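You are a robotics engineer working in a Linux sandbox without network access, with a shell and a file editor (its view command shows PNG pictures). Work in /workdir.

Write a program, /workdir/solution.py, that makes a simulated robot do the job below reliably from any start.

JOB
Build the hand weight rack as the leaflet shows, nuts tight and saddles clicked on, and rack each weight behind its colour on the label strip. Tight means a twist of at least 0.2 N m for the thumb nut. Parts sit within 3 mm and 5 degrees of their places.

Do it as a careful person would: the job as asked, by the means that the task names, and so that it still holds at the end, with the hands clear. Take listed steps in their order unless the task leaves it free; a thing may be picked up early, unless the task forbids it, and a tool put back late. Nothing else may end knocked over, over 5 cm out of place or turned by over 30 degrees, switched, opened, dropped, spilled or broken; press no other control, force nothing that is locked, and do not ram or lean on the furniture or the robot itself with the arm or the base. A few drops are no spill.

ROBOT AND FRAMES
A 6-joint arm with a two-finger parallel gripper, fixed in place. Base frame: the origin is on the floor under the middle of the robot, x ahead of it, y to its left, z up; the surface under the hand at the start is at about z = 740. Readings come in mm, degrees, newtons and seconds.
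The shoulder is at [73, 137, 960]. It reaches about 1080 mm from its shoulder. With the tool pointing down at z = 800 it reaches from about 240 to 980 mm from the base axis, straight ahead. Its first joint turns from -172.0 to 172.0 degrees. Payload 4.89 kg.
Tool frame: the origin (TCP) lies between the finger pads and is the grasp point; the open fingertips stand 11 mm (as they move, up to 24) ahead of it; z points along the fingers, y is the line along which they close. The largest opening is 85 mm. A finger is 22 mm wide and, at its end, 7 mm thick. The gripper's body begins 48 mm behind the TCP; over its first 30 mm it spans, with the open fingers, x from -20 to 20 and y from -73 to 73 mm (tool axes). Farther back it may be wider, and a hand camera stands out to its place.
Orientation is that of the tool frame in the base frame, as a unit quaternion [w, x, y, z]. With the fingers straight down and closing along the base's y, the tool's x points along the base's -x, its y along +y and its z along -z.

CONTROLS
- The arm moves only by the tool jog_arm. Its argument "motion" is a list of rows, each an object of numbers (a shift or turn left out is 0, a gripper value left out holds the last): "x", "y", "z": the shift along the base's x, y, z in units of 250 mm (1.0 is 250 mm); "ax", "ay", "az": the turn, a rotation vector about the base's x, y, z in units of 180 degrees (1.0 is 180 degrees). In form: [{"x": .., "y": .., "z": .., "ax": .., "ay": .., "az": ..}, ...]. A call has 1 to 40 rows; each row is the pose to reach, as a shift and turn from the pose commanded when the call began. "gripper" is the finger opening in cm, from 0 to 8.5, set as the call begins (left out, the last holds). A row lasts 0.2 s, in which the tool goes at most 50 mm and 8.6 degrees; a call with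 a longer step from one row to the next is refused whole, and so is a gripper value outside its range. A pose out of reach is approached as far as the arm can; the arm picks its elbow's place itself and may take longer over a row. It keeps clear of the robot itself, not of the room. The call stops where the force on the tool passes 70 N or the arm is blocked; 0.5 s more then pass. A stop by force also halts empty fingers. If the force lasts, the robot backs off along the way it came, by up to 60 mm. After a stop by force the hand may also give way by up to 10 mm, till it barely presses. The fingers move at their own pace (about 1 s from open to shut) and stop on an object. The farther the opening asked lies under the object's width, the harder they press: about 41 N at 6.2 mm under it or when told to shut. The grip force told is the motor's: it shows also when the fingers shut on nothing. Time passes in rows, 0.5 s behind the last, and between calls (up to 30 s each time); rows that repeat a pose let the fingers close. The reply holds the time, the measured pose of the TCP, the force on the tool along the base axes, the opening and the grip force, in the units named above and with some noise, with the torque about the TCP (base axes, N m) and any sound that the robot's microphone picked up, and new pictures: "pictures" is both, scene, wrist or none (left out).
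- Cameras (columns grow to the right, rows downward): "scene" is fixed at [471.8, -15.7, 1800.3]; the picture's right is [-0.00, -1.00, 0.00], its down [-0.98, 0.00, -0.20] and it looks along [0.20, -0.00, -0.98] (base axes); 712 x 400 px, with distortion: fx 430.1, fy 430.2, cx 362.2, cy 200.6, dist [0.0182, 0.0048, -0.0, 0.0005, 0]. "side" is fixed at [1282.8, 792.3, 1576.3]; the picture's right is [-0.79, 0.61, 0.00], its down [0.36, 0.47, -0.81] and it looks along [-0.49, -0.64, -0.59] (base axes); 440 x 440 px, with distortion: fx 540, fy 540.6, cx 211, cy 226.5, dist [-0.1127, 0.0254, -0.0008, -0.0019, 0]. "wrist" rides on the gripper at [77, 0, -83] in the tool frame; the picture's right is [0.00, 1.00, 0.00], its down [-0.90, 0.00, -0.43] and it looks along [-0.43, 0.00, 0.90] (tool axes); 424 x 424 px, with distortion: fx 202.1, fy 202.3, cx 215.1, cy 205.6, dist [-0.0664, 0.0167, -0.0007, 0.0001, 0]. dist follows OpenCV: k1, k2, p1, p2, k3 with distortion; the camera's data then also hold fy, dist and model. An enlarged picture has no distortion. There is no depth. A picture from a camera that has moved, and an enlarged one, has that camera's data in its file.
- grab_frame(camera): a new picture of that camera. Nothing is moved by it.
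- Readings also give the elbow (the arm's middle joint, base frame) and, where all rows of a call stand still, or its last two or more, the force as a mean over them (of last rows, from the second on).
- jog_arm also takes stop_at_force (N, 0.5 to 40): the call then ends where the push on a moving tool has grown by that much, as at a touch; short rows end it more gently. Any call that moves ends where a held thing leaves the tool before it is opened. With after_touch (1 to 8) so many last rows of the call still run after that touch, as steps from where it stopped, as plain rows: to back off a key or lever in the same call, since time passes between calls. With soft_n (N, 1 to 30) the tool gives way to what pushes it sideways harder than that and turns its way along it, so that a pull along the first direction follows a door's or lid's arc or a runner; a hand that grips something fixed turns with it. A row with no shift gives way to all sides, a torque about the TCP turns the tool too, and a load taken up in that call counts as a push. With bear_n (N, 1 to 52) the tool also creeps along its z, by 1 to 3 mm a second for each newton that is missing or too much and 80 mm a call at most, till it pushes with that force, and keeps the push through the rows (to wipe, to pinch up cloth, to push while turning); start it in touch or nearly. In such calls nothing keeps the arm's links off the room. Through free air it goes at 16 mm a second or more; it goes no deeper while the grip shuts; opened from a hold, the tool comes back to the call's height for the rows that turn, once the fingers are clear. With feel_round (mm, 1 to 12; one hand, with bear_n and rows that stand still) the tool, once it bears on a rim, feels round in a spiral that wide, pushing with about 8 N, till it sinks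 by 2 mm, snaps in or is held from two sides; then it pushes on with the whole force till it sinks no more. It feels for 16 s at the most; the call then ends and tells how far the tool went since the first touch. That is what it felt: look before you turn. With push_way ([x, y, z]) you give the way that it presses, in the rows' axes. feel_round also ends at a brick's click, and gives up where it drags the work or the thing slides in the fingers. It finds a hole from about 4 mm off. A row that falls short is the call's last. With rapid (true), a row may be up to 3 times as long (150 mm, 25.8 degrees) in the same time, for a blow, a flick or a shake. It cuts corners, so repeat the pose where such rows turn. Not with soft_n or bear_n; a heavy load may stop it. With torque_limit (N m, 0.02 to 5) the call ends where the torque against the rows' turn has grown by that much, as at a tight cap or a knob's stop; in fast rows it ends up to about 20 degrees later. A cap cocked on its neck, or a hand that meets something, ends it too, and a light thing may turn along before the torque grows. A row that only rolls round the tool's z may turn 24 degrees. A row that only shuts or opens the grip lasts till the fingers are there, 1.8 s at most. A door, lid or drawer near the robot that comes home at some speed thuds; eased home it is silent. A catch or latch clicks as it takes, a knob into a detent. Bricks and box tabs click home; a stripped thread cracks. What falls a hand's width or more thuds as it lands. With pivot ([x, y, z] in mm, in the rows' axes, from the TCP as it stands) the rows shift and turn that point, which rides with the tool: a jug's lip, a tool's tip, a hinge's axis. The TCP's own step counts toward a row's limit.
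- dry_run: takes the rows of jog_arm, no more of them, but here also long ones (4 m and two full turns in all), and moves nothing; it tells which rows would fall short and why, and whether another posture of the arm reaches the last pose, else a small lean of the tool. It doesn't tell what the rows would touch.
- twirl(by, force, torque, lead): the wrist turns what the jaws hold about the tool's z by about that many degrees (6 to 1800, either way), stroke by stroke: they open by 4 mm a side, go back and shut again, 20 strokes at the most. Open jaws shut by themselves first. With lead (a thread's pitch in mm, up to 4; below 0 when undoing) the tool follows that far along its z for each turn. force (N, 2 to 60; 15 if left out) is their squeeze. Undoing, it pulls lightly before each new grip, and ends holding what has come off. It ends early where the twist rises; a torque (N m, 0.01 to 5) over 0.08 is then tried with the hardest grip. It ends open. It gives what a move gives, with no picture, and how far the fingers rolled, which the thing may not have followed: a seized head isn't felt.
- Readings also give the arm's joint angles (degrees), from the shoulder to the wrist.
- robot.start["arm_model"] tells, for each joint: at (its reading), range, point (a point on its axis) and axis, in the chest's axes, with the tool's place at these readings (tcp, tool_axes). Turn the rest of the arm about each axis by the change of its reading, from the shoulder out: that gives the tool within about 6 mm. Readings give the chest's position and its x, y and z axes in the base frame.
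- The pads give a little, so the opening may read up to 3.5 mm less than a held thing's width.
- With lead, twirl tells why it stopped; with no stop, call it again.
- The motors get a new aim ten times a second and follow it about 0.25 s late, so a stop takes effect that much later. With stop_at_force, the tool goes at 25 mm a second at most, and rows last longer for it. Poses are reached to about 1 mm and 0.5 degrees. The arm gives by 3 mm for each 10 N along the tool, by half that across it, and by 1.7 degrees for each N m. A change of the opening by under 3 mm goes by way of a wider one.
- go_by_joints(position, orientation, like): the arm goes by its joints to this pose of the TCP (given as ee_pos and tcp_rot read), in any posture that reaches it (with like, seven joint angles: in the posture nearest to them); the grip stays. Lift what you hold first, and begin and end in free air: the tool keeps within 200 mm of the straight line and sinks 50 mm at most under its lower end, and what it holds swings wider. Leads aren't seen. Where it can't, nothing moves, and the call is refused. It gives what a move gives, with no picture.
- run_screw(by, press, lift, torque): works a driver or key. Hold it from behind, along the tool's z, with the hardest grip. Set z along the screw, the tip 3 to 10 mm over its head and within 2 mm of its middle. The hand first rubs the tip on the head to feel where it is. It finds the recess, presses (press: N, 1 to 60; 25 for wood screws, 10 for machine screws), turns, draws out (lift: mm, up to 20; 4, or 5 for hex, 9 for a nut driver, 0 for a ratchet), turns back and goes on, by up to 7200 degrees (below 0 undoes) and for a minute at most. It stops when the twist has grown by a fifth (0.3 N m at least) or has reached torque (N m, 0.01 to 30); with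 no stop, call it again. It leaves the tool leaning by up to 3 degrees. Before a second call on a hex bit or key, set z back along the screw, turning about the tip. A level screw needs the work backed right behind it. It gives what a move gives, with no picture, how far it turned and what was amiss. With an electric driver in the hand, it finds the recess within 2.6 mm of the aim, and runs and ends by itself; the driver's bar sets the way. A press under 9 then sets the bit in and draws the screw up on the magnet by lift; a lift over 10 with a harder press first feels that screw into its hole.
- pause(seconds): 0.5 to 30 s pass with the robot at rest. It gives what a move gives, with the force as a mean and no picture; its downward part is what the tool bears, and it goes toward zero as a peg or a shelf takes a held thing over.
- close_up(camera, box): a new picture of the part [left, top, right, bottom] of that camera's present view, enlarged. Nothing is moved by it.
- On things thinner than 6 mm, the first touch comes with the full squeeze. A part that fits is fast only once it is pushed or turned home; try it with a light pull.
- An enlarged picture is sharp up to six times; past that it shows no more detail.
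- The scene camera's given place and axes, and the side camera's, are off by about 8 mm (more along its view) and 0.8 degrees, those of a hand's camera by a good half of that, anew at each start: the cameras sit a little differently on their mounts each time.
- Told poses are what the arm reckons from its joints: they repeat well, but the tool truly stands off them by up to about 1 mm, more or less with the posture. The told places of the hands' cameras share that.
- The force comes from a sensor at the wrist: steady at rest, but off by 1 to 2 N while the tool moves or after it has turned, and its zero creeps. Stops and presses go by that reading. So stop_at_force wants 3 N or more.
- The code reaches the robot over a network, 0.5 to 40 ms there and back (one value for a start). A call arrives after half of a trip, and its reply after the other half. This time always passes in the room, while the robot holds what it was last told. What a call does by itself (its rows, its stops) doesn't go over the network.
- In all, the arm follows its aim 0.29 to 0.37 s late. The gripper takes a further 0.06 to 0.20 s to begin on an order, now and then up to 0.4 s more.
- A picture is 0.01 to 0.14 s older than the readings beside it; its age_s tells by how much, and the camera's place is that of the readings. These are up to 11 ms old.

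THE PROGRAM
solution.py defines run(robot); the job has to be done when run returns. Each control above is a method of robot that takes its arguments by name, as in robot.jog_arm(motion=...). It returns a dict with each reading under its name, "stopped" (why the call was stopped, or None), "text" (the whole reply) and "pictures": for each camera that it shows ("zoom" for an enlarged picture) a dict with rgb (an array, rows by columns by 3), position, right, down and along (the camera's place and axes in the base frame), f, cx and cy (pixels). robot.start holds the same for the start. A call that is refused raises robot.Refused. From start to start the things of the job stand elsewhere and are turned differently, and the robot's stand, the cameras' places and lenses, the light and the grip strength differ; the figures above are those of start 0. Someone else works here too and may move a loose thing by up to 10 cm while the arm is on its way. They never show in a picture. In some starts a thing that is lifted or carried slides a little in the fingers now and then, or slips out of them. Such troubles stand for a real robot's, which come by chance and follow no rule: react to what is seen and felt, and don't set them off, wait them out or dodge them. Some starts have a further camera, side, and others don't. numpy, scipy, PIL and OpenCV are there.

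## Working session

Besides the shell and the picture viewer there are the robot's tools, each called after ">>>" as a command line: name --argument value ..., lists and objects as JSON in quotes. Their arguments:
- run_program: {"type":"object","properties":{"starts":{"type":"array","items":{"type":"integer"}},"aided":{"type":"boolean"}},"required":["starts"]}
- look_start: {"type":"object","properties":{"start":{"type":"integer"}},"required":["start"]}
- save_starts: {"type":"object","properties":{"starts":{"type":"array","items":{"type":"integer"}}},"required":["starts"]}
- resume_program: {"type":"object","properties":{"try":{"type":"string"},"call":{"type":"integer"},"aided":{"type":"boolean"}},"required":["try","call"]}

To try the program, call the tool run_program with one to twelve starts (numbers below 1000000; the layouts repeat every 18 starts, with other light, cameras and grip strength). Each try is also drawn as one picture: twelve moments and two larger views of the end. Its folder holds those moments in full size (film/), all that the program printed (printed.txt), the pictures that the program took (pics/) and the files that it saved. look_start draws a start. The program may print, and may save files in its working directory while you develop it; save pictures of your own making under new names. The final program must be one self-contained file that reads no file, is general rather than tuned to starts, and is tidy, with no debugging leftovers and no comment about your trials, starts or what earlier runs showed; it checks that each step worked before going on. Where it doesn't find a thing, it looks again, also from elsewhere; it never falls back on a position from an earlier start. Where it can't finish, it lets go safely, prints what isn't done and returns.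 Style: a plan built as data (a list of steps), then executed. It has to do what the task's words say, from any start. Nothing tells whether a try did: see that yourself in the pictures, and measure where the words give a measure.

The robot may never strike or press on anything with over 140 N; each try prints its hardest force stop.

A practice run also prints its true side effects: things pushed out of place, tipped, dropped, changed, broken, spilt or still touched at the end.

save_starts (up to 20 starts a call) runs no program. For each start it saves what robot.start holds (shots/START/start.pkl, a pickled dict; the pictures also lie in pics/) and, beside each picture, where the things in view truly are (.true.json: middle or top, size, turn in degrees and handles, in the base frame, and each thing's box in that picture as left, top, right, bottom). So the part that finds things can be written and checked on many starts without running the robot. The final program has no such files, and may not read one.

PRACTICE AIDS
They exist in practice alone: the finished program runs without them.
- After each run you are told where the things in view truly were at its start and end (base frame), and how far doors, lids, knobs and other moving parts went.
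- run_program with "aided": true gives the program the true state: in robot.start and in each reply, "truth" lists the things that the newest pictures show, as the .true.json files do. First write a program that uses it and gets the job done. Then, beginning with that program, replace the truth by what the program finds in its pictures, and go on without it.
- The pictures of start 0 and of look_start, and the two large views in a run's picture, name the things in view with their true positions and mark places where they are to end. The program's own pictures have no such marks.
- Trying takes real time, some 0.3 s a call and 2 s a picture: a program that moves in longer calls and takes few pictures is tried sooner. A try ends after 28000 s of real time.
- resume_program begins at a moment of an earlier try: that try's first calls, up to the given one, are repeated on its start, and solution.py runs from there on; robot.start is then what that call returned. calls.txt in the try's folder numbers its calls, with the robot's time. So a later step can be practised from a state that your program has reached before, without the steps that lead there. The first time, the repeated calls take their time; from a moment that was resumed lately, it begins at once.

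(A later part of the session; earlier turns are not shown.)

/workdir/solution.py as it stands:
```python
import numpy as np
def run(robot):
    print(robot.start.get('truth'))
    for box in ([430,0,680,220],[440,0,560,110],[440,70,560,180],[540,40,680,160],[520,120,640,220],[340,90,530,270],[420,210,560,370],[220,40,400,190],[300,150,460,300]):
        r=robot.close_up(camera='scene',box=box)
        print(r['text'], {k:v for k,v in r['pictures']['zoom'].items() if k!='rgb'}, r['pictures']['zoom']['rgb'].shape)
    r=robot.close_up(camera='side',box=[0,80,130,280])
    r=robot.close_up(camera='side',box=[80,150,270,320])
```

View /workdir/runs/002_start0/pics/001_zoom.png

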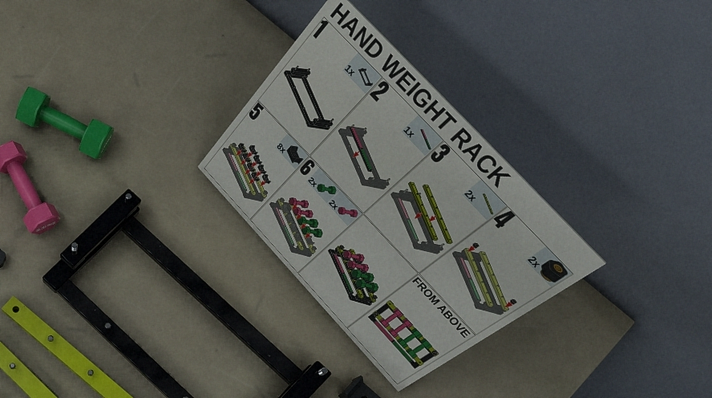

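View /workdir/runs/002_start0/pics/011_zoom.png

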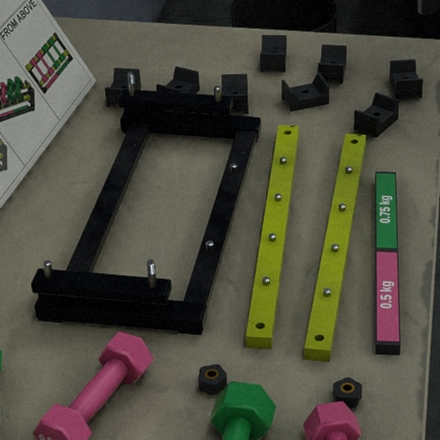

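```bash
cd /workdir; cat > an0.py <<'E'
import pickle, json, glob, numpy as np
for i in range(18):
    d=pickle.load(open(f'shots/{i}/start.pkl','rb'))
    th={}
    for f in glob.glob(f'shots/{i}/pics/*.true.json'):
        for t in json.load(open(f))['things']:
            th[(t['name'],tuple(t['centre']))]=t
    fr=[t for t in th.values() if 'frame' in t['name']][0]
    r=[np.hypot(t['centre'][0]-60,t['centre'][1]) for t in th.values()]
    a=[np.degrees(np.arctan2(t['centre'][1],t['centre'][0]-60)) for t in th.values()]
    y=np.radians(fr['yaw']); R=np.array([[np.cos(y),-np.sin(y)],[np.sin(y),np.cos(y)]])
    b=R.T@(np.array([60,0])-fr['centre'][:2])
    s=d['pictures']['scene'];w=d['pictures']['wrist']
    print(i,d['ee_pos'],d['tcp_rot'],d['joint angles'],d['chest position'],'\n   frame',fr['centre'],fr['yaw'],fr['size'],'n',len(th),'r %.0f..%.0f'%(min(r),max(r)),'a %.0f..%.0f'%(min(a),max(a)),'base in frame',b.round(), list(d['pictures']),s['position'],s['f'],w['f'],w['rgb'].shape, {tuple(t['size']) for t in th.values()}.__len__())
E
python3 an0.py
```

```text
0 [553.0, 87.9, 1037.4] [0.001, 0.001, 1.0, -0.001] [-5.4, 0.6, 0.0, 105.0, 105.7, 90.1, -5.3] [-0.1, 0.2, 959.9] 
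   frame [734.0, -176.0, 780.0] -135.0 [372.0, 170.0, 80.0] n 16 r 349..977 a -43..18 base in frame [ 352. -601.] ['scene', 'wrist', 'side'] [ 471.8  -15.7 1800.3] 430.1 202.1 (424, 424, 3) 7
1 [410.6, 261.9, 1010.5] [0.0, 0.0, 1.0, 0.0] [19.0, -7.2, 0.0, 116.5, 109.3, 90.0, 19.0] [-0.1, 0.1, 960.2] 
   frame [700.0, -131.0, 780.0] -133.0 [372.0, 170.0, 80.0] n 16 r 327..988 a -50..22 base in frame [ 341. -557.] ['scene', 'wrist', 'side'] [ 545.9   86.1 1845.4] 435.7 202.1 (424, 424, 3) 7
2 [560.9, 10.9, 1081.3] [0.001, 0.001, 1.0, 0.001] [-14.3, -0.6, 0.0, 99.7, 99.1, 89.9, -14.2] [0.1, -0.0, 960.0] 
   frame [800.0, -203.0, 780.0] -138.0 [372.0, 170.0, 80.0] n 16 r 404..1002 a -45..17 base in frame [ 414. -646.] ['scene', 'wrist', 'side'] [ 614.    47.7 1889.5] 434.9 202.1 (424, 424, 3) 7
3 [417.7, -121.0, 1052.8] [0.0, 0.0, 1.0, 0.0] [-39.5, -18.2, 0.0, 118.3, 100.1, 90.0, -39.5] [0.0, 0.1, 960.0] 
   frame [693.0, -148.0, 780.0] 42.0 [372.0, 170.0, 80.0] n 16 r 323..959 a -44..21 base in frame [-371.  534.] ['scene', 'wrist', 'side'] [ 629.3  346.8 1822.1] 395.2 202.1 (424, 424, 3) 7
4 [513.2, -366.8, 1019.0] [0.0, 0.0, 1.0, 0.0] [-52.3, 12.6, 0.0, 94.3, 106.9, 90.0, -52.3] [-0.1, -0.1, 960.1] 
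   frame [608.0, -234.0, 780.0] -138.0 [372.0, 170.0, 80.0] n 16 r 292..857 a -71..17 base in frame [ 251. -541.] ['scene', 'wrist', 'side'] [ 479.3  217.5 1790.8] 442.7 202.1 (424, 424, 3) 7
5 [630.3, -141.8, 1086.5] [0.0, 0.0, 1.0, 0.0] [-27.1, 11.3, 0.0, 85.8, 97.1, 90.0, -27.1] [-0.1, -0.1, 960.0] 
   frame [639.0, -279.0, 780.0] -138.0 [372.0, 170.0, 80.0] n 16 r 375..917 a -70..12 base in frame [ 244. -595.] ['scene', 'wrist', 'side'] [ 748.8 -375.3 1807. ] 424.2 202.1 (424, 424, 3) 7
6 [445.3, -190.1, 1063.1] [0.0, 0.002, 1.0, 0.0] [-44.4, -10.4, 0.0, 111.1, 100.7, 90.1, -44.3] [-0.1, -0.0, 959.8] 
   frame [562.0, -305.0, 780.0] -139.0 [372.0, 170.0, 80.0] n 16 r 283..814 a -71..17 base in frame [ 179. -560.] ['scene', 'wrist', 'side'] [ 585.6 -229.1 1863.2] 444.4 202.1 (424, 424, 3) 7
7 [539.3, -344.0, 1001.6] [0.0, 0.0, 1.0, 0.0] [-48.8, 14.2, 0.0, 95.0, 109.2, 90.0, -48.8] [0.0, 0.0, 960.1] 
   frame [782.0, -268.0, 780.0] -134.0 [372.0, 170.0, 80.0] n 16 r 443..1023 a -51..12 base in frame [ 309. -706.] ['scene', 'wrist', 'side'] [ 538.8  369.9 2131. ] 531.4 202.1 (424, 424, 3) 7
8 [589.0, 181.5, 1086.3] [0.0, 0.0, 1.0, 0.0] [5.1, 7.4, 0.0, 90.4, 97.8, 90.0, 5.1] [0.1, 0.1, 959.8] 
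   frame [750.0, -333.0, 780.0] -132.0 [372.0, 170.0, 80.0] n 16 r 467..1021 a -54..5 base in frame [ 214. -736.] ['scene', 'wrist', 'side'] [ 409.1 -140.3 1831. ] 531.4 202.1 (424, 424, 3) 7
9 [518.2, -336.3, 992.7] [0.0, 0.0, 1.0, 0.0] [-49.9, 11.8, 0.0, 99.4, 111.2, 90.0, -49.9] [-0.0, 0.1, 960.0] 
   frame [724.0, -202.0, 780.0] -141.0 [372.0, 170.0, 80.0] n 16 r 379..964 a -56..18 base in frame [ 389. -575.] ['scene', 'wrist', 'side'] [ 491.9   97.2 1817.1] 366.9 202.1 (424, 424, 3) 7
10 [555.8, 216.4, 1068.3] [0.0, 0.0, 1.0, 0.0] [9.2, 5.3, 0.0, 95.4, 100.7, 90.0, 9.2] [-0.0, 0.1, 959.9] 
   frame [724.0, -142.0, 780.0] -140.0 [372.0, 170.0, 80.0] n 16 r 310..972 a -51..21 base in frame [ 417. -536.] ['scene', 'wrist', 'side'] [1.8870e+02 9.0000e-01 2.1212e+03] 531.4 202.1 (424, 424, 3) 7
11 [531.3, 161.3, 1023.5] [0.0, 0.0, 1.0, 0.0] [3.3, 0.9, 0.0, 106.9, 107.8, 90.0, 3.3] [0.0, 0.1, 959.9] 
   frame [635.0, -186.0, 780.0] -133.0 [372.0, 170.0, 80.0] n 16 r 302..898 a -60..18 base in frame [ 256. -547.] ['scene', 'wrist', 'side'] [ 591.   148.2 1836.3] 353.0 202.1 (424, 424, 3) 7
12 [605.9, 138.3, 1027.8] [0.0, 0.001, 1.0, 0.0] [0.5, 9.6, 0.0, 96.6, 106.1, 90.0, 0.5] [0.1, 0.2, 959.8] 
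   frame [629.0, -272.0, 780.0] -131.0 [372.0, 170.0, 80.0] n 16 r 372..805 a -71..12 base in frame [ 168. -608.] ['scene', 'wrist', 'side'] [ 514.5   55.1 1804.7] 451.2 202.1 (424, 424, 3) 7
13 [518.2, -130.0, 1047.0] [0.0, -0.001, 1.0, 0.001] [-32.2, -3.1, 0.0, 107.2, 104.0, 90.0, -32.2] [-0.1, 0.1, 960.1] 
   frame [736.0, -141.0, 780.0] 46.0 [372.0, 170.0, 80.0] n 16 r 293..985 a -44..21 base in frame [-368.  584.] ['scene', 'wrist', 'side'] [ 559.5  301.2 1891.2] 387.3 202.1 (424, 424, 3) 7
14 [561.2, 13.1, 1015.2] [0.001, 0.0, 1.0, 0.0] [-14.0, 1.6, 0.0, 107.4, 109.1, 90.0, -14.0] [0.1, -0.0, 959.9] 
   frame [710.0, -204.0, 780.0] -128.0 [372.0, 170.0, 80.0] n 16 r 355..939 a -51..17 base in frame [ 239. -638.] ['scene', 'wrist', 'side'] [ 478.3   53.3 1850.4] 429.3 202.1 (424, 424, 3) 7
15 [372.9, -369.2, 1033.0] [0.0, 0.0, 1.0, 0.0] [-65.8, -1.5, 0.0, 107.8, 106.3, 90.0, -65.8] [-0.0, -0.1, 960.1] 
   frame [707.0, -285.0, 780.0] -128.0 [372.0, 170.0, 80.0] n 16 r 387..906 a -55..14 base in frame [ 174. -685.] ['scene', 'wrist', 'side'] [ 369.7   74.9 1792.1] 531.4 202.1 (424, 424, 3) 7
16 [368.5, -394.7, 1044.8] [0.0, 0.0, 1.0, 0.0] [-67.5, 0.4, 0.0, 104.1, 104.5, 90.0, -67.5] [0.1, 0.0, 960.0] 
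   frame [552.0, -294.0, 780.0] -138.0 [372.0, 170.0, 80.0] n 16 r 312..808 a -81..14 base in frame [ 169. -548.] ['scene', 'wrist', 'side'] [ 322.7  122.  1841. ] 405.9 202.1 (424, 424, 3) 7
17 [362.7, -394.5, 1090.6] [0.0, 0.0, 1.0, -0.001] [-68.1, -1.3, 0.0, 99.0, 97.8, 90.0, -68.1] [0.1, 0.0, 960.0] 
   frame [639.0, -295.0, 780.0] -131.0 [372.0, 170.0, 80.0] n 16 r 387..877 a -67..11 base in frame [ 157. -631.] ['scene', 'wrist', 'side'] [ 484.   119.  1828.9] 360.3 202.1 (424, 424, 3) 7
```

```bash
cd /workdir; cat > base.py <<'E'
import numpy as np, cv2
from scipy.spatial.transform import Rotation as Rot

def rz(a):
    a=np.radians(a); return np.array([[np.cos(a),-np.sin(a),0],[np.sin(a),np.cos(a),0],[0,0,1.]])
def down(yaw,pitch=0.):
    return rz(yaw)@Rot.from_euler('y',180+pitch,degrees=True).as_matrix()
CAM=np.array([77.,0,-83]); CAMDIR=np.array([-0.43,0,0.903])
class Arm:
    def __init__(s,robot):
        s.r=robot; s.take(robot.start); s.cp=s.p.copy(); s.cR=s.R.copy()
    def take(s,r):
        s.last=r; s.p=np.array(r['ee_pos'],float); q=r['tcp_rot']; s.R=Rot.from_quat([q[1],q[2],q[3],q[0]]).as_matrix(); return r
    def rows(s,poses,**kw):
        m=[]
        for p,R in poses:
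            d=(np.array(p)-s.cp)/250; a=Rot.from_matrix(R@s.cR.T).as_rotvec()/np.pi
            m.append(dict(x=d[0],y=d[1],z=d[2],ax=a[0],ay=a[1],az=a[2]))
        m=[{k:float(v) for k,v in r.items()} for r in m]
        r=s.take(s.r.jog_arm(motion=m,**kw))
        if r['stopped'] or 'bear_n' in kw: s.cp=s.p.copy(); s.cR=s.R.copy()
        else: s.cp=np.array(poses[-1][0],float); s.cR=poses[-1][1]
        return r
    def go(s,p,R=None,step=45,ang=8,hold=0,**kw):
        R=s.cR if R is None else R; p=np.array(p,float)
        rv=Rot.from_matrix(R@s.cR.T).as_rotvec()
        n=int(max(1,np.ceil(np.linalg.norm(p-s.cp)/step),np.ceil(np.degrees(np.linalg.norm(rv))/ang)))
        P=[(s.cp+(p-s.cp)*i/n,Rot.from_rotvec(rv*i/n).as_matrix()@s.cR) for i in range(1,n+1)]+[(p,R)]*hold
        while len(P)>40:
            s.rows(P[:40]); P=P[40:]
        return s.rows(P,**kw)
    def view(s,t,dist,yaw,pitch,**kw):
        R=down(yaw,pitch)
        return s.go(np.array(t)-R@(CAM+CAMDIR*dist),R,hold=2,**kw)
    def zoom(s,u,v,h,cam='wrist'):
        return s.r.close_up(camera=cam,box=[u-h,v-h,u+h,v+h])['pictures']['zoom']
E
cat base.py > solution.py; cat >> solution.py <<'E'
def run(robot):
    a=Arm(robot)
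    for u,v in ((222,108),(268,95),(310,80),(355,62),(245,152),(287,138),(325,122),(365,108)):
        robot.close_up(camera='scene',box=[u-33,v-33,u+33,v+33])
    T=robot.start['truth']
    fr=T[0]; c=np.array(fr['centre']); Y=fr['yaw']
    r=a.go([350,-350,1100],down(-45),pictures='both'); print(r['text'])
    T=r['truth']
    r=a.view(c,330,Y+90,25.5,pictures='wrist'); print(r['text'])
    a.zoom(215,205,130)
    for k in (-1,1):
        t=c+rz(Y)@[k*172,0,0]
        r=a.view(t,230,Y+90,25.5,pictures='wrist'); print(r['text'])
        a.zoom(215,205,90)
    for name in ('rack rail','label strip','thumb nut','rack saddle','vinyl hand weight'):
        t=[x for x in T if x['name']==name][0]
        r=a.view(t['centre'],220,-45,25.5,pictures='wrist'); print(name,t,r['text'])
        a.zoom(215,205,40)
        r=a.view(t['centre'],220,-45,-20,pictures='wrist'); print(r['text'])
        a.zoom(215,205,40)
E
```

```text
(no output)
```

>>> run_program --starts '[12]' --aided true

```text
start 12: the program ran to its end; ended at 37 s after 35 calls; force stops 0; side effects: none; picture: runs/003_start12/film.png
truly, at the start (base frame, mm): hand weight rack frame middle [629.0, -272.0, 780.0], turned -131.0 degrees; rack rail middle [554.0, -164.0, 751.0], turned -135.0 degrees; rack rail middle [509.0, -130.0, 751.0], turned -137.0 degrees; label strip middle [538.0, 0.0, 747.0], turned -133.0 degrees; vinyl hand weight middle [855.0, 38.0, 761.0], turned -38.0 degrees; vinyl hand weight middle [721.0, 137.0, 761.0], turned -44.0 degrees; vinyl hand weight middle [862.0, -72.0, 764.0], turned -39.0 degrees; vinyl hand weight middle [779.0, 76.0, 764.0], turned -49.0 degrees; thumb nut middle [692.0, 21.0, 749.0], turned -135.0 degrees; rack saddle middle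 [316.0, -270.0, 754.0], turned 128.0 degrees; rack saddle middle [363.0, -367.0, 754.0], turned -121.0 degrees; rack saddle middle [426.0, -417.0, 754.0], turned -114.0 degrees; rack saddle middle [548.0, -550.0, 754.0], turned -116.0 degrees; thumb nut middle [747.0, -50.0, 749.0], turned -141.0 degrees; rack saddle middle [198.0, -396.0, 754.0], turned -118.0 degrees; rack saddle middle [252.0, -322.0, 754.0], turned -158.0 degrees
truly, at the end (base frame, mm): hand weight rack frame middle [629.0, -272.0, 780.0], turned -131.0 degrees; rack rail middle [554.0, -164.0, 751.0], turned -135.0 degrees; rack rail middle [509.0, -130.0, 751.0], turned -137.0 degrees; label strip middle [538.0, 0.0, 747.0], turned -133.0 degrees; vinyl hand weight middle [855.0, 38.0, 761.0], turned -38.0 degrees; vinyl hand weight middle [721.0, 137.0, 761.0], turned -44.0 degrees; vinyl hand weight middle [862.0, -72.0, 764.0], turned -39.0 degrees; vinyl hand weight middle [779.0, 76.0, 764.0], turned -49.0 degrees; thumb nut middle [692.0, 21.0, 749.0], turned -135.0 degrees; rack saddle middle [316.0, -270.0, 754.0], turned 128.0 degrees; rack saddle middle [363.0, -367.0, 754.0], turned -121.0 degrees; rack saddle middle [426.0, -417.0, 754.0], turned -114.0 degrees; rack saddle middle [548.0, -550.0, 754.0], turned -116.0 degrees; thumb nut middle [747.0, -50.0, 749.0], turned -141.0 degrees; rack saddle middle [198.0, -396.0, 754.0], turned -118.0 degrees; rack saddle middle [252.0, -322.0, 754.0], turned -158.0 degrees
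out the tool's z of: [130.0, -210.0]
chest position: [0.1, 0.2, 959.8]
chest axes: [[1.0, 0.0, 0.0], [0.0, 1.0, 0.0], [0.0, 0.0, 1.0]]
rack saddle {'name': 'rack saddle', 'centre': [316.0, -270.0, 754.0], 'size': [52.0, 33.0, 28.0], 'yaw': 128.0, 'tilt': 0, 'foot_top_z': [740.0, 768.0]} time_s: 28.7
ee_pos: [339.7, -293.8, 866.5]
tcp_rot: [-0.205, 0.374, 0.901, 0.084]
contact_force: [0.3, 0.3, -1.5]
mean force: [-0.62, 0.12, -1.28]
ft_torque: [0.0, 0.13, 0.02]
finger_gap: 85.0
gripper_force: 0.1
joint angles: [-61.3, 13.2, 0.0, 115.9, 104.5, 97.0, -14.7]
elbow: [112.9, -81.8, 1374.0]
joints allow a turn about the tool's z of: [190.0, -160.0]
chest position: [0.1, 0.2, 959.8]
chest axes: [[1.0, 0.0, 0.0], [0.0, 1.0, 0.0], [0.0, 0.0, 1.0]]
time_s: 30.7
ee_pos: [279.6, -233.2, 857.1]
tcp_rot: [0.142, 0.379, 0.912, -0.06]
contact_force: [-2.0, 0.4, -0.5]
ft_torque: [-0.1, -0.3, 0.07]
finger_gap: 85.0
gripper_force: 0.1
joint angles: [-80.0, -20.0, 0.0, 159.3, 154.1, 80.0, -33.6]
elbow: [42.1, 143.9, 1359.0]
out of reach, approached as far as the arm can: row 6 (row 6: the arm would meet the robot's body; short by 5.0 mm and 2.0 degrees)
joints allow a turn about the tool's z of: [200.0, -140.0]
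chest position: [0.1, 0.2, 959.8]
chest axes: [[1.0, 0.0, 0.0], [0.0, 1.0, 0.0], [0.0, 0.0, 1.0]]
vinyl hand weight {'name': 'vinyl hand weight', 'centre': [855.0, 38.0, 761.0], 'size': [49.0, 130.0, 42.0], 'yaw': -38.0, 'tilt': 0, 'foot_top_z': [740.0, 782.0]} time_s: 34.6
ee_pos: [879.7, 10.4, 873.6]
tcp_rot: [-0.219, 0.37, 0.898, 0.091]
contact_force: [0.0, -0.2, -1.5]
ft_torque: [0.07, 0.09, -0.01]
finger_gap: 85.0
gripper_force: 0.0
joint angles: [-12.9, 77.0, 0.0, 2.3, 55.6, 75.9, 28.9]
elbow: [465.0, -86.0, 1055.9]
out of reach, approached as far as the arm can: row 15 (row 15: joint 3 at its end (1 is at the shoulder); short by 3.0 mm and 0.0 degrees)
joints allow a turn about the tool's z of: [140.0, -200.0]
chest position: [0.1, 0.2, 959.8]
chest axes: [[1.0, 0.0001, 0.0], [-0.0001, 1.0, 0.0], [0.0, 0.0, 1.0]]
time_s: 37.1
ee_pos: [815.4, 73.6, 864.4]
tcp_rot: [0.144, 0.377, 0.913, -0.059]
contact_force: [-1.9, 0.4, -0.7]
mean force: [-1.9, -0.14, -0.28]
ft_torque: [-0.12, -0.32, 0.07]
finger_gap: 85.0
gripper_force: 0.1
joint angles: [-0.6, 40.2, 0.0, 82.6, 135.7, 102.4, 42.9]
elbow: [334.0, 4.2, 1284.0]
joints allow a turn about the tool's z of: [130.0, -210.0]
chest position: [0.1, 0.2, 959.8]
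chest axes: [[1.0, 0.0, 0.0], [0.0, 1.0, 0.0], [0.0, 0.0, 1.0]]
```

```bash
cd /workdir; cat > mont.py <<'E'
import sys,cv2,numpy as np,os
out,cols=sys.argv[1],int(sys.argv[2]); sc=float(os.environ.get('SC',1)); sq=os.environ.get('SQ')
ims=[]
for f in sys.argv[3:]:
    im=cv2.imread(f)
    if sq and im.shape[1]>im.shape[0]:
        o=(im.shape[1]-im.shape[0])//2; im=im[:,o:o+im.shape[0]].copy()
    g=float(os.environ.get('G',1))
    if g!=1: im=(255*(im/255.)**g).astype(np.uint8)
    if sc!=1: im=cv2.resize(im,None,fx=sc,fy=sc,interpolation=cv2.INTER_AREA if sc<1 else cv2.INTER_CUBIC)
    cv2.putText(im,os.path.basename(f)[:-4],(3,12),0,.4,(0,255,255),1)
    ims.append(im)
h=max(i.shape[0] for i in ims); w=max(i.shape[1] for i in ims)
rows=-(-len(ims)//cols); M=np.zeros((rows*h,cols*w,3),np.uint8)
for k,i in enumerate(ims): M[k//cols*h:k//cols*h+i.shape[0],k%cols*w:k%cols*w+i.shape[1]]=i
cv2.imwrite(out,M)
E
ls runs/003_start12/pics/*.png | xargs -n1 basename | tr '\n' ' '; SQ=1 python3 mont.py v/a.png 4 runs/003_start12/pics/00[1-8]_zoom.png; G=0.6 python3 mont.py v/b.png 3 runs/003_start12/pics/01[0-5]*.png
```

```text
000_scene.png 000_side.png 000_wrist.png 001_zoom.png 002_zoom.png 003_zoom.png 004_zoom.png 005_zoom.png 006_zoom.png 007_zoom.png 008_zoom.png 009_scene.png 009_wrist.png 010_wrist.png 011_zoom.png 012_wrist.png 013_zoom.png 014_wrist.png 016_zoom.png 017_wrist.png 018_zoom.png 019_wrist.png 020_zoom.png 021_wrist.png 023_zoom.png 024_wrist.png 025_zoom.png 026_wrist.png 027_zoom.png 028_wrist.png 030_zoom.png 031_wrist.png 032_zoom.png 033_wrist.png 035_zoom.png 036_wrist.png 037_zoom.png 038_wrist.png 040_zoom.png 
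```

View /workdir/v/a.png

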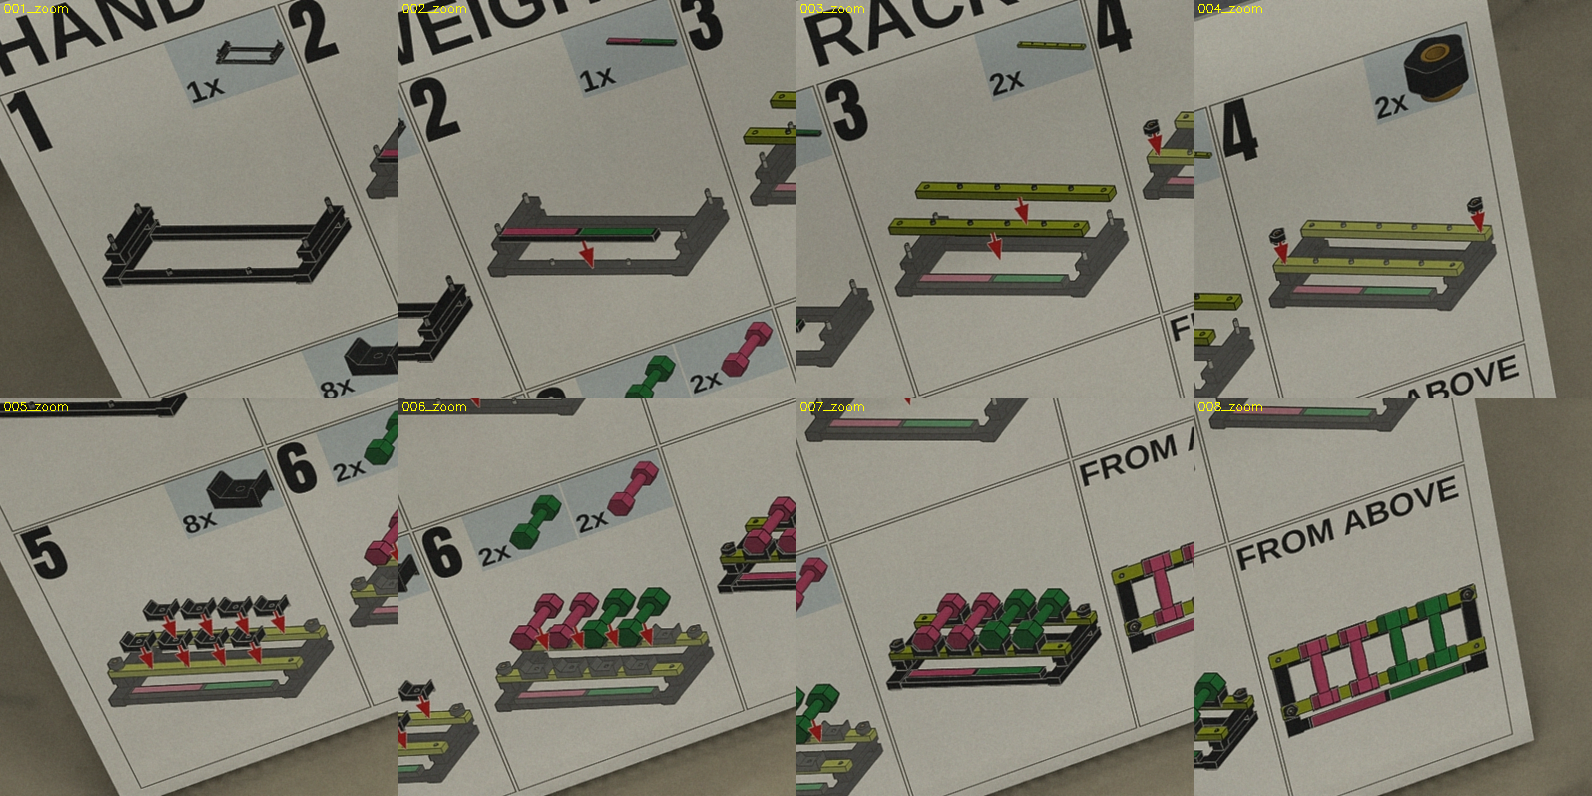

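View /workdir/v/b.png

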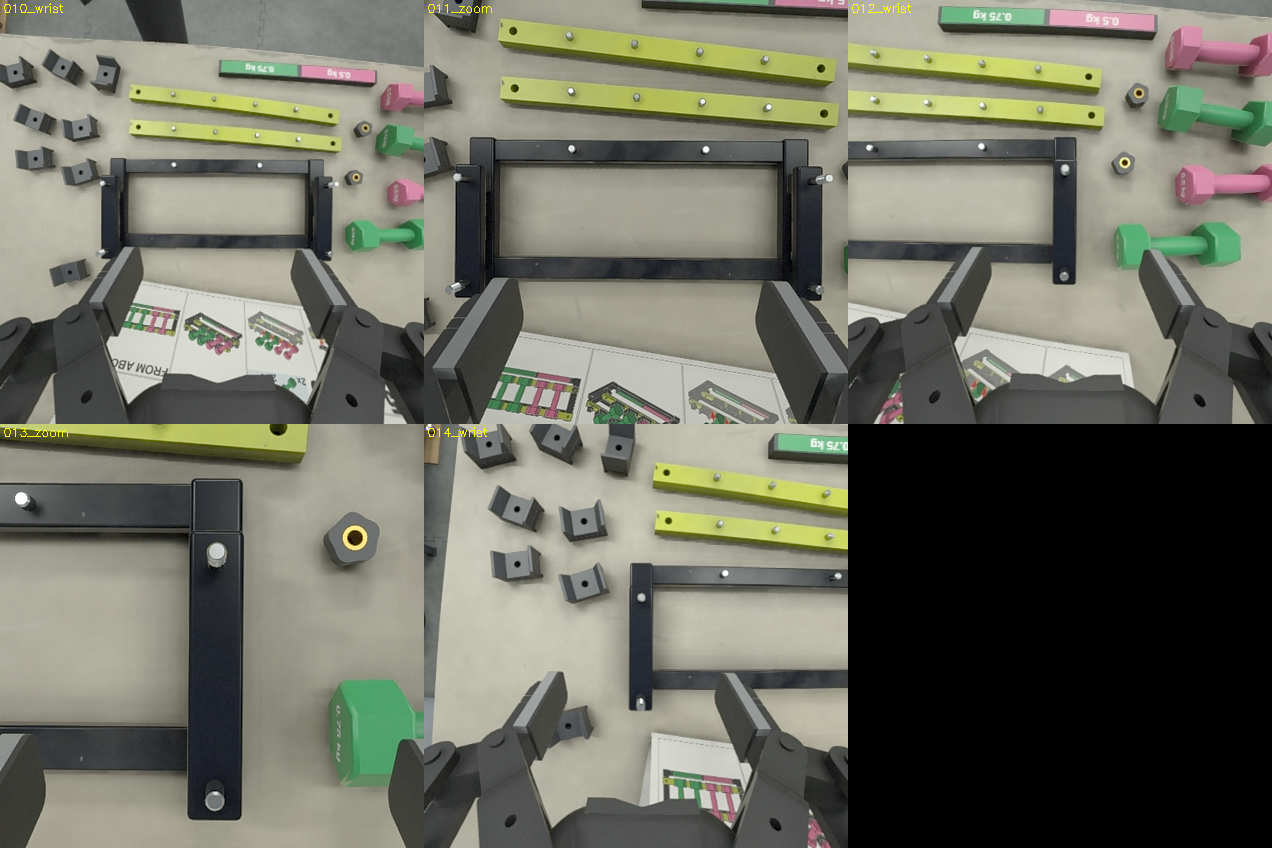

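```bash
cd /workdir; cd runs/003_start12/pics; G=0.6 python3 ../../../mont.py ../../../v/b.png 4 016_zoom.png 018_zoom.png 020_zoom.png 023_zoom.png 025_zoom.png 027_zoom.png 030_zoom.png 032_zoom.png 035_zoom.png 037_zoom.png 040_zoom.png 033_wrist.png; cat ../calls.txt | tr '\n' ';'; cat 032_zoom.json
```

```text
1 0.0 s close_up;2 0.1 s close_up;3 0.1 s close_up;4 0.1 s close_up;5 0.2 s close_up;6 0.2 s close_up;7 0.2 s close_up;8 0.3 s close_up;9 3.6 s jog_arm;10 6.3 s jog_arm;11 6.4 s close_up;12 8.5 s jog_arm;13 8.5 s close_up;14 11.2 s jog_arm;15 11.3 s close_up;16 13.6 s jog_arm;17 13.6 s close_up;18 16.0 s jog_arm;19 16.0 s close_up;20 18.3 s jog_arm;21 18.3 s close_up;22 20.6 s jog_arm;23 20.7 s close_up;24 23.0 s jog_arm;25 23.0 s close_up;26 25.4 s jog_arm;27 25.4 s close_up;28 28.7 s jog_arm;29 28.8 s close_up;30 30.7 s jog_arm;31 30.7 s close_up;32 34.6 s jog_arm;33 34.7 s close_up;34 37.1 s jog_arm;35 37.1 s close_up;{"position": [315.8, -269.2, 974.7], "right": [0.7066, 0.7076, -0.0018], "down": [0.7076, -0.7066, -0.002], "along": [-0.0026, 0.0001, -1.0], "f": 1065.6, "cx": 212.4, "cy": 215.0, "age_s": 0.117}
```

View /workdir/v/b.png

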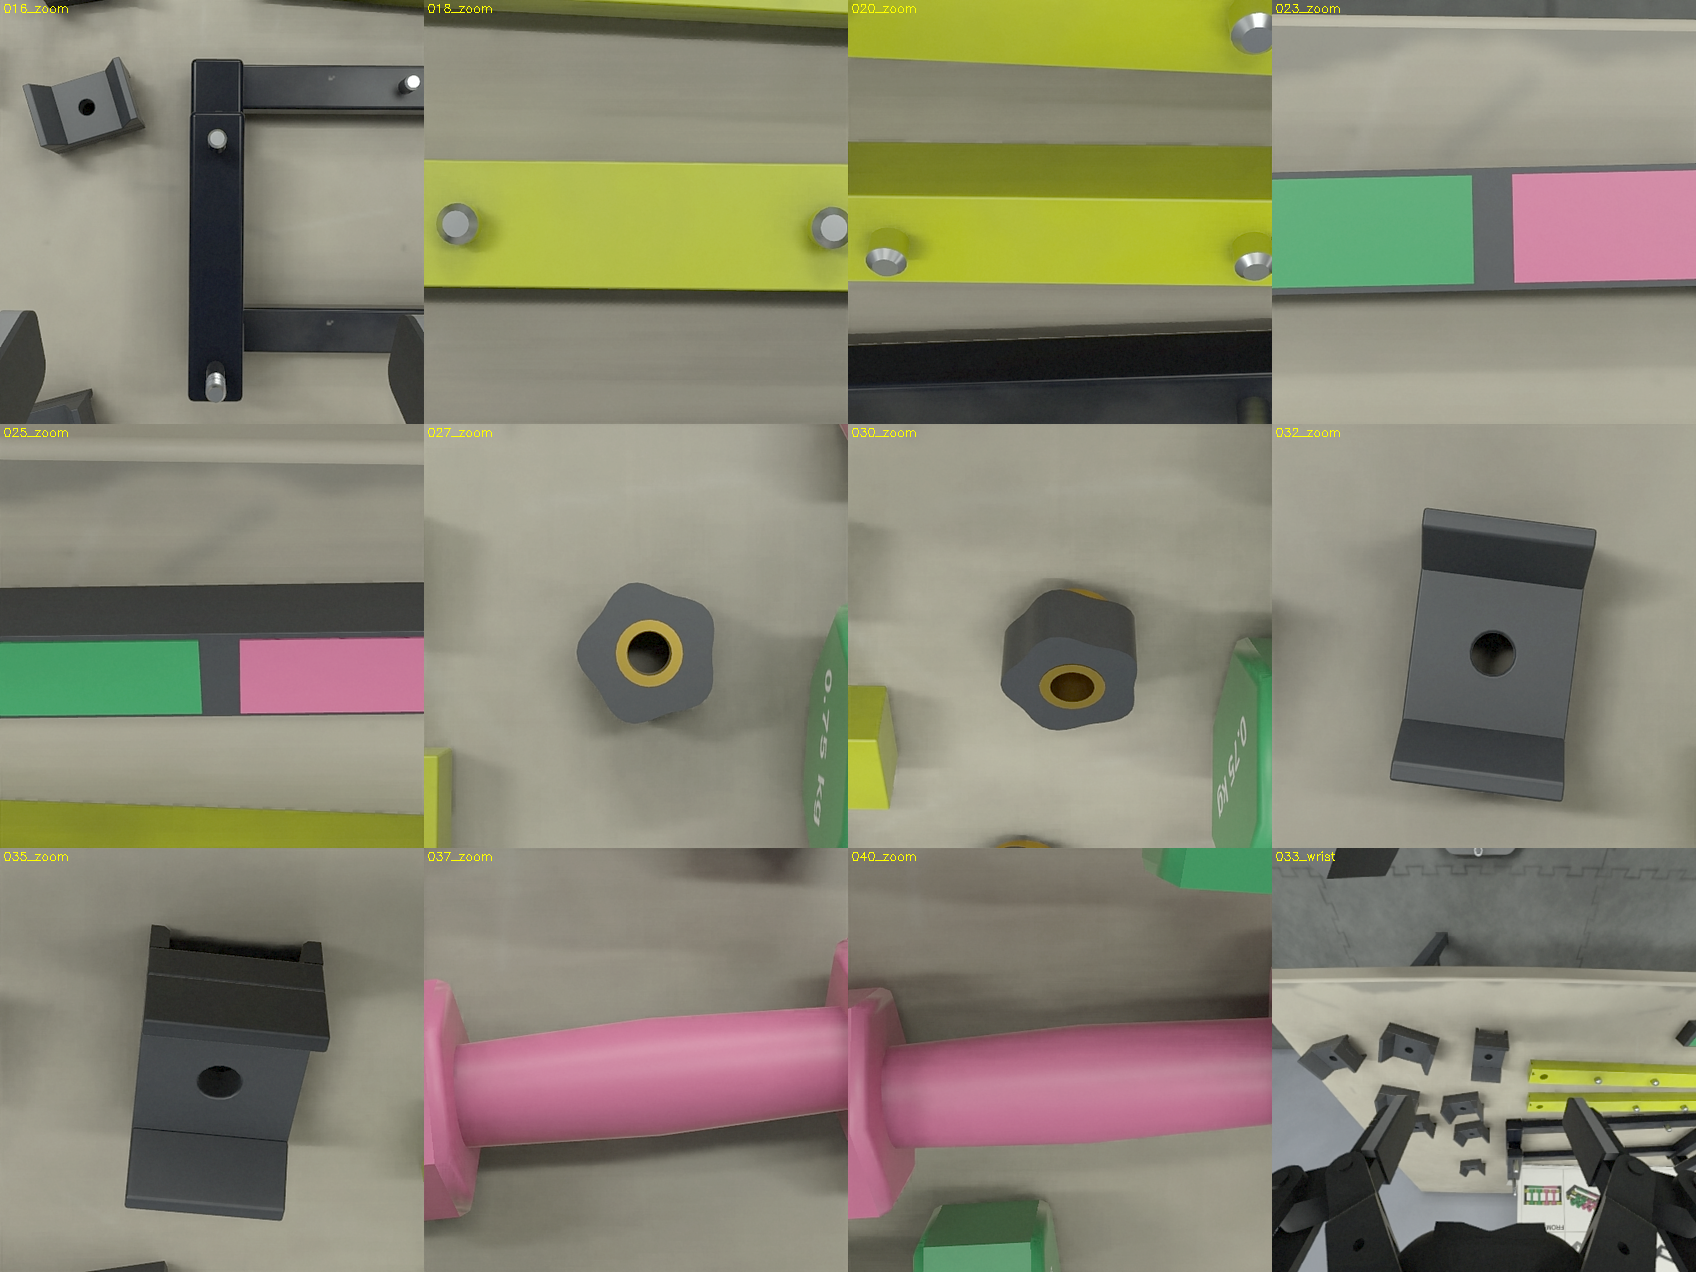

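```bash
cd /workdir; cat >> base.py <<'E'
RC=np.array([[0,1,0],[-0.9031,0,-0.4294],[-0.4294,0,0.9031]]).T
def zoom_at(a,t,rad):
    c=(a.R@RC).T@(np.array(t)-a.p-a.R@CAM); x=c[:2]/c[2]; r2=x@x
    u,v=x*(1-0.0664*r2+0.0167*r2*r2)*202.2+[215.1,205.6]
    h=max(36,rad/c[2]*202); u=np.clip(u,h,424-h); v=np.clip(v,h,424-h)
    return a.zoom(float(u),float(v),float(h))
E
cat base.py > solution.py; cat >> solution.py <<'E'
import pickle
def run(robot):
    a=Arm(robot); D=[]
    r=a.go([350,-350,1100],down(-45),pictures='both')
    T=r['truth']
    get=lambda n:[x for x in T if n in x['name']]
    nuts=[np.array(x['centre'])+[0,0,9] for x in get('nut')]
    m=(nuts[0]+nuts[1])/2
    def snap(tag,t,rad): D.append(dict(tag=tag,t=np.array(t),pic=zoom_at(a,t,rad),p=a.p,R=a.R,q=a.last['joint angles']))
    def view(t,d,yaw,pitch):
        R=down(yaw,pitch); r=a.go(np.array(t)-R@(CAM+CAMDIR*d),R,hold=3)
        if 'reach' in r['text']: print(r['text'])
    for d,yaw,pitch,off in ((250,-120,0,0),(200,-120,25,0),(350,-80,10,80),(200,-45,-15,0),(200,-45,20,0),(400,-45,0,-80),(220,0,0,0),(220,45,0,0),(350,45,25,80),(200,90,25,0),(250,120,0,0),(250,90,-15,0)):
        view(m+[off,0,0],d,yaw,pitch)
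        for k in (0,1): snap('nut%d'%k,nuts[k],20)
    fr=get('frame')[0]; c=np.array(fr['centre']); Y=fr['yaw']
    rl=get('rail')[0]
    for k in (-1,1):
        t=np.array(rl['centre'])+rz(rl['yaw'])@[k*150,0,0]
        for yaw,pitch in ((-45,25),(-45,-25),(45 if k>0 else -135,-20)):
            view(t,240,yaw,pitch); snap('rail',t,55)
    for k in (-1,1):
        t=c+rz(Y)@[k*172,0,0]
        for yaw,pitch in ((Y+90,20),(Y+90,-30),(Y+180,-25),(Y,-25)):
            view(t,270,yaw,pitch)
            for y in (-45,55): snap('frame',t+rz(Y)@[0,y,0],55)
    for yaw,pitch in ((Y+90,25),(Y+90,-30)):
        view(c+rz(Y)@[0,-70,-20],270,yaw,pitch)
        for k in (-1,1): snap('frame',c+rz(Y)@[k*70,-70,-20],30)
    st=get('strip')[0]
    for yaw,pitch in ((-45,25),(-45,-25)):
        view(st['centre'],240,yaw,pitch)
        for k in (-1,1): snap('strip',np.array(st['centre'])+rz(st['yaw'])@[k*75,0,0],85)
    sd=get('saddle')[0]
    for yaw,pitch in ((sd['yaw']%180-180,25),(sd['yaw']%180-180,-5),(sd['yaw']%180-90,-25),(sd['yaw']%180-270,-25),(sd['yaw']%180-180,55)):
        view(sd['centre'],220,yaw,pitch); snap('saddle',sd['centre'],36)
    for w in get('vinyl')[1::2]:
        for yaw,pitch in ((w['yaw'],25),(w['yaw'],-20),(w['yaw']+90,-20)):
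            view(w['centre'],240,yaw,pitch); snap('weight',w['centre'],80)
    a.go([500,-100,1000],down(-45))
    for g in (8.5,7,5.5,4.5,3.3,2.4,0):
        r=a.go(a.cp,hold=6,gripper=g,pictures='wrist'); D.append(dict(tag='grip',gap=r['finger_gap'],pic=r['pictures']['wrist'],p=a.p,R=a.R))
    pickle.dump((T,D),open('geo.pkl','wb'))
E
```

```text
(no output)
```

>>> run_program --starts '[12]' --aided true

```text
start 12: the program ran to its end; ended at 161 s after 115 calls; force stops 0; side effects: none; picture: runs/004_start12/film.png
truly, at the start (base frame, mm): hand weight rack frame middle [629.0, -272.0, 780.0], turned -131.0 degrees; rack rail middle [554.0, -164.0, 751.0], turned -135.0 degrees; rack rail middle [509.0, -130.0, 751.0], turned -137.0 degrees; label strip middle [538.0, 0.0, 747.0], turned -133.0 degrees; vinyl hand weight middle [855.0, 38.0, 761.0], turned -38.0 degrees; vinyl hand weight middle [721.0, 137.0, 761.0], turned -44.0 degrees; vinyl hand weight middle [862.0, -72.0, 764.0], turned -39.0 degrees; vinyl hand weight middle [779.0, 76.0, 764.0], turned -49.0 degrees; thumb nut middle [692.0, 21.0, 749.0], turned -135.0 degrees; rack saddle middle [316.0, -270.0, 754.0], turned 128.0 degrees; rack saddle middle [363.0, -367.0, 754.0], turned -121.0 degrees; rack saddle middle [426.0, -417.0, 754.0], turned -114.0 degrees; rack saddle middle [548.0, -550.0, 754.0], turned -116.0 degrees; thumb nut middle [747.0, -50.0, 749.0], turned -141.0 degrees; rack saddle middle [198.0, -396.0, 754.0], turned -118.0 degrees; rack saddle middle [252.0, -322.0, 754.0], turned -158.0 degrees
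truly, at the end (base frame, mm): hand weight rack frame middle [629.0, -272.0, 780.0], turned -131.0 degrees; rack rail middle [554.0, -164.0, 751.0], turned -135.0 degrees; rack rail middle [509.0, -130.0, 751.0], turned -137.0 degrees; label strip middle [538.0, 0.0, 747.0], turned -133.0 degrees; vinyl hand weight middle [855.0, 38.0, 761.0], turned -38.0 degrees; vinyl hand weight middle [721.0, 137.0, 761.0], turned -44.0 degrees; vinyl hand weight middle [862.0, -72.0, 764.0], turned -39.0 degrees; vinyl hand weight middle [779.0, 76.0, 764.0], turned -49.0 degrees; thumb nut middle [692.0, 21.0, 749.0], turned -135.0 degrees; rack saddle middle [316.0, -270.0, 754.0], turned 128.0 degrees; rack saddle middle [363.0, -367.0, 754.0], turned -121.0 degrees; rack saddle middle [426.0, -417.0, 754.0], turned -114.0 degrees; rack saddle middle [548.0, -550.0, 754.0], turned -116.0 degrees; thumb nut middle [747.0, -50.0, 749.0], turned -141.0 degrees; rack saddle middle [198.0, -396.0, 754.0], turned -118.0 degrees; rack saddle middle [252.0, -322.0, 754.0], turned -158.0 degrees
```

```bash
cd /workdir; cat > tools.py <<'E'
import cv2,numpy as np
def mont(ims,cols,out,g=0.6,sc=1,labels=None):
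    L=[]
    for k,im in enumerate(ims):
        im=(255*(im[...,::-1]/255.)**g).astype(np.uint8) if im.ndim==3 else cv2.cvtColor(im.astype(np.uint8),cv2.COLOR_GRAY2BGR)
        im=np.ascontiguousarray(im)
        if sc!=1: im=cv2.resize(im,None,fx=sc,fy=sc,interpolation=cv2.INTER_AREA if sc<1 else cv2.INTER_CUBIC)
        cv2.putText(im,str(labels[k] if labels is not None else k),(3,12),0,.45,(0,255,255),1); L.append(im)
    h=max(i.shape[0] for i in L); w=max(i.shape[1] for i in L)
    M=np.zeros((-(-len(L)//cols)*h,cols*w,3),np.uint8)
    for k,i in enumerate(L): M[k//cols*h:k//cols*h+i.shape[0],k%cols*w:k%cols*w+i.shape[1]]=i
    cv2.imwrite(out,M)
E
python3 -c "
import pickle; from tools import *
T,D=pickle.load(open('runs/004_start12/geo.pkl','rb'))
I=[i for i,d in enumerate(D) if d['tag'] in('frame',)]
I=I[:8]+I[-4:]
mont([D[i]['pic']['rgb'] for i in I],4,'v/a.png',.5,labels=I)
I=[i for i,d in enumerate(D) if d['tag'] in('rail','saddle')]+[i for i,d in enumerate(D) if d['tag'] in('strip',)][-1:]
mont([D[i]['pic']['rgb'] for i in I],4,'v/b.png',.5,labels=I)
print([(i,d['tag']) for i,d in enumerate(D)])
"
```

```text
[(0, 'nut0'), (1, 'nut1'), (2, 'nut0'), (3, 'nut1'), (4, 'nut0'), (5, 'nut1'), (6, 'nut0'), (7, 'nut1'), (8, 'nut0'), (9, 'nut1'), (10, 'nut0'), (11, 'nut1'), (12, 'nut0'), (13, 'nut1'), (14, 'nut0'), (15, 'nut1'), (16, 'nut0'), (17, 'nut1'), (18, 'nut0'), (19, 'nut1'), (20, 'nut0'), (21, 'nut1'), (22, 'nut0'), (23, 'nut1'), (24, 'rail'), (25, 'rail'), (26, 'rail'), (27, 'rail'), (28, 'rail'), (29, 'rail'), (30, 'frame'), (31, 'frame'), (32, 'frame'), (33, 'frame'), (34, 'frame'), (35, 'frame'), (36, 'frame'), (37, 'frame'), (38, 'frame'), (39, 'frame'), (40, 'frame'), (41, 'frame'), (42, 'frame'), (43, 'frame'), (44, 'frame'), (45, 'frame'), (46, 'frame'),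 (47, 'frame'), (48, 'frame'), (49, 'frame'), (50, 'strip'), (51, 'strip'), (52, 'strip'), (53, 'strip'), (54, 'saddle'), (55, 'saddle'), (56, 'saddle'), (57, 'saddle'), (58, 'saddle'), (59, 'weight'), (60, 'weight'), (61, 'weight'), (62, 'weight'), (63, 'weight'), (64, 'weight'), (65, 'grip'), (66, 'grip'), (67, 'grip'), (68, 'grip'), (69, 'grip'), (70, 'grip'), (71, 'grip')]
```

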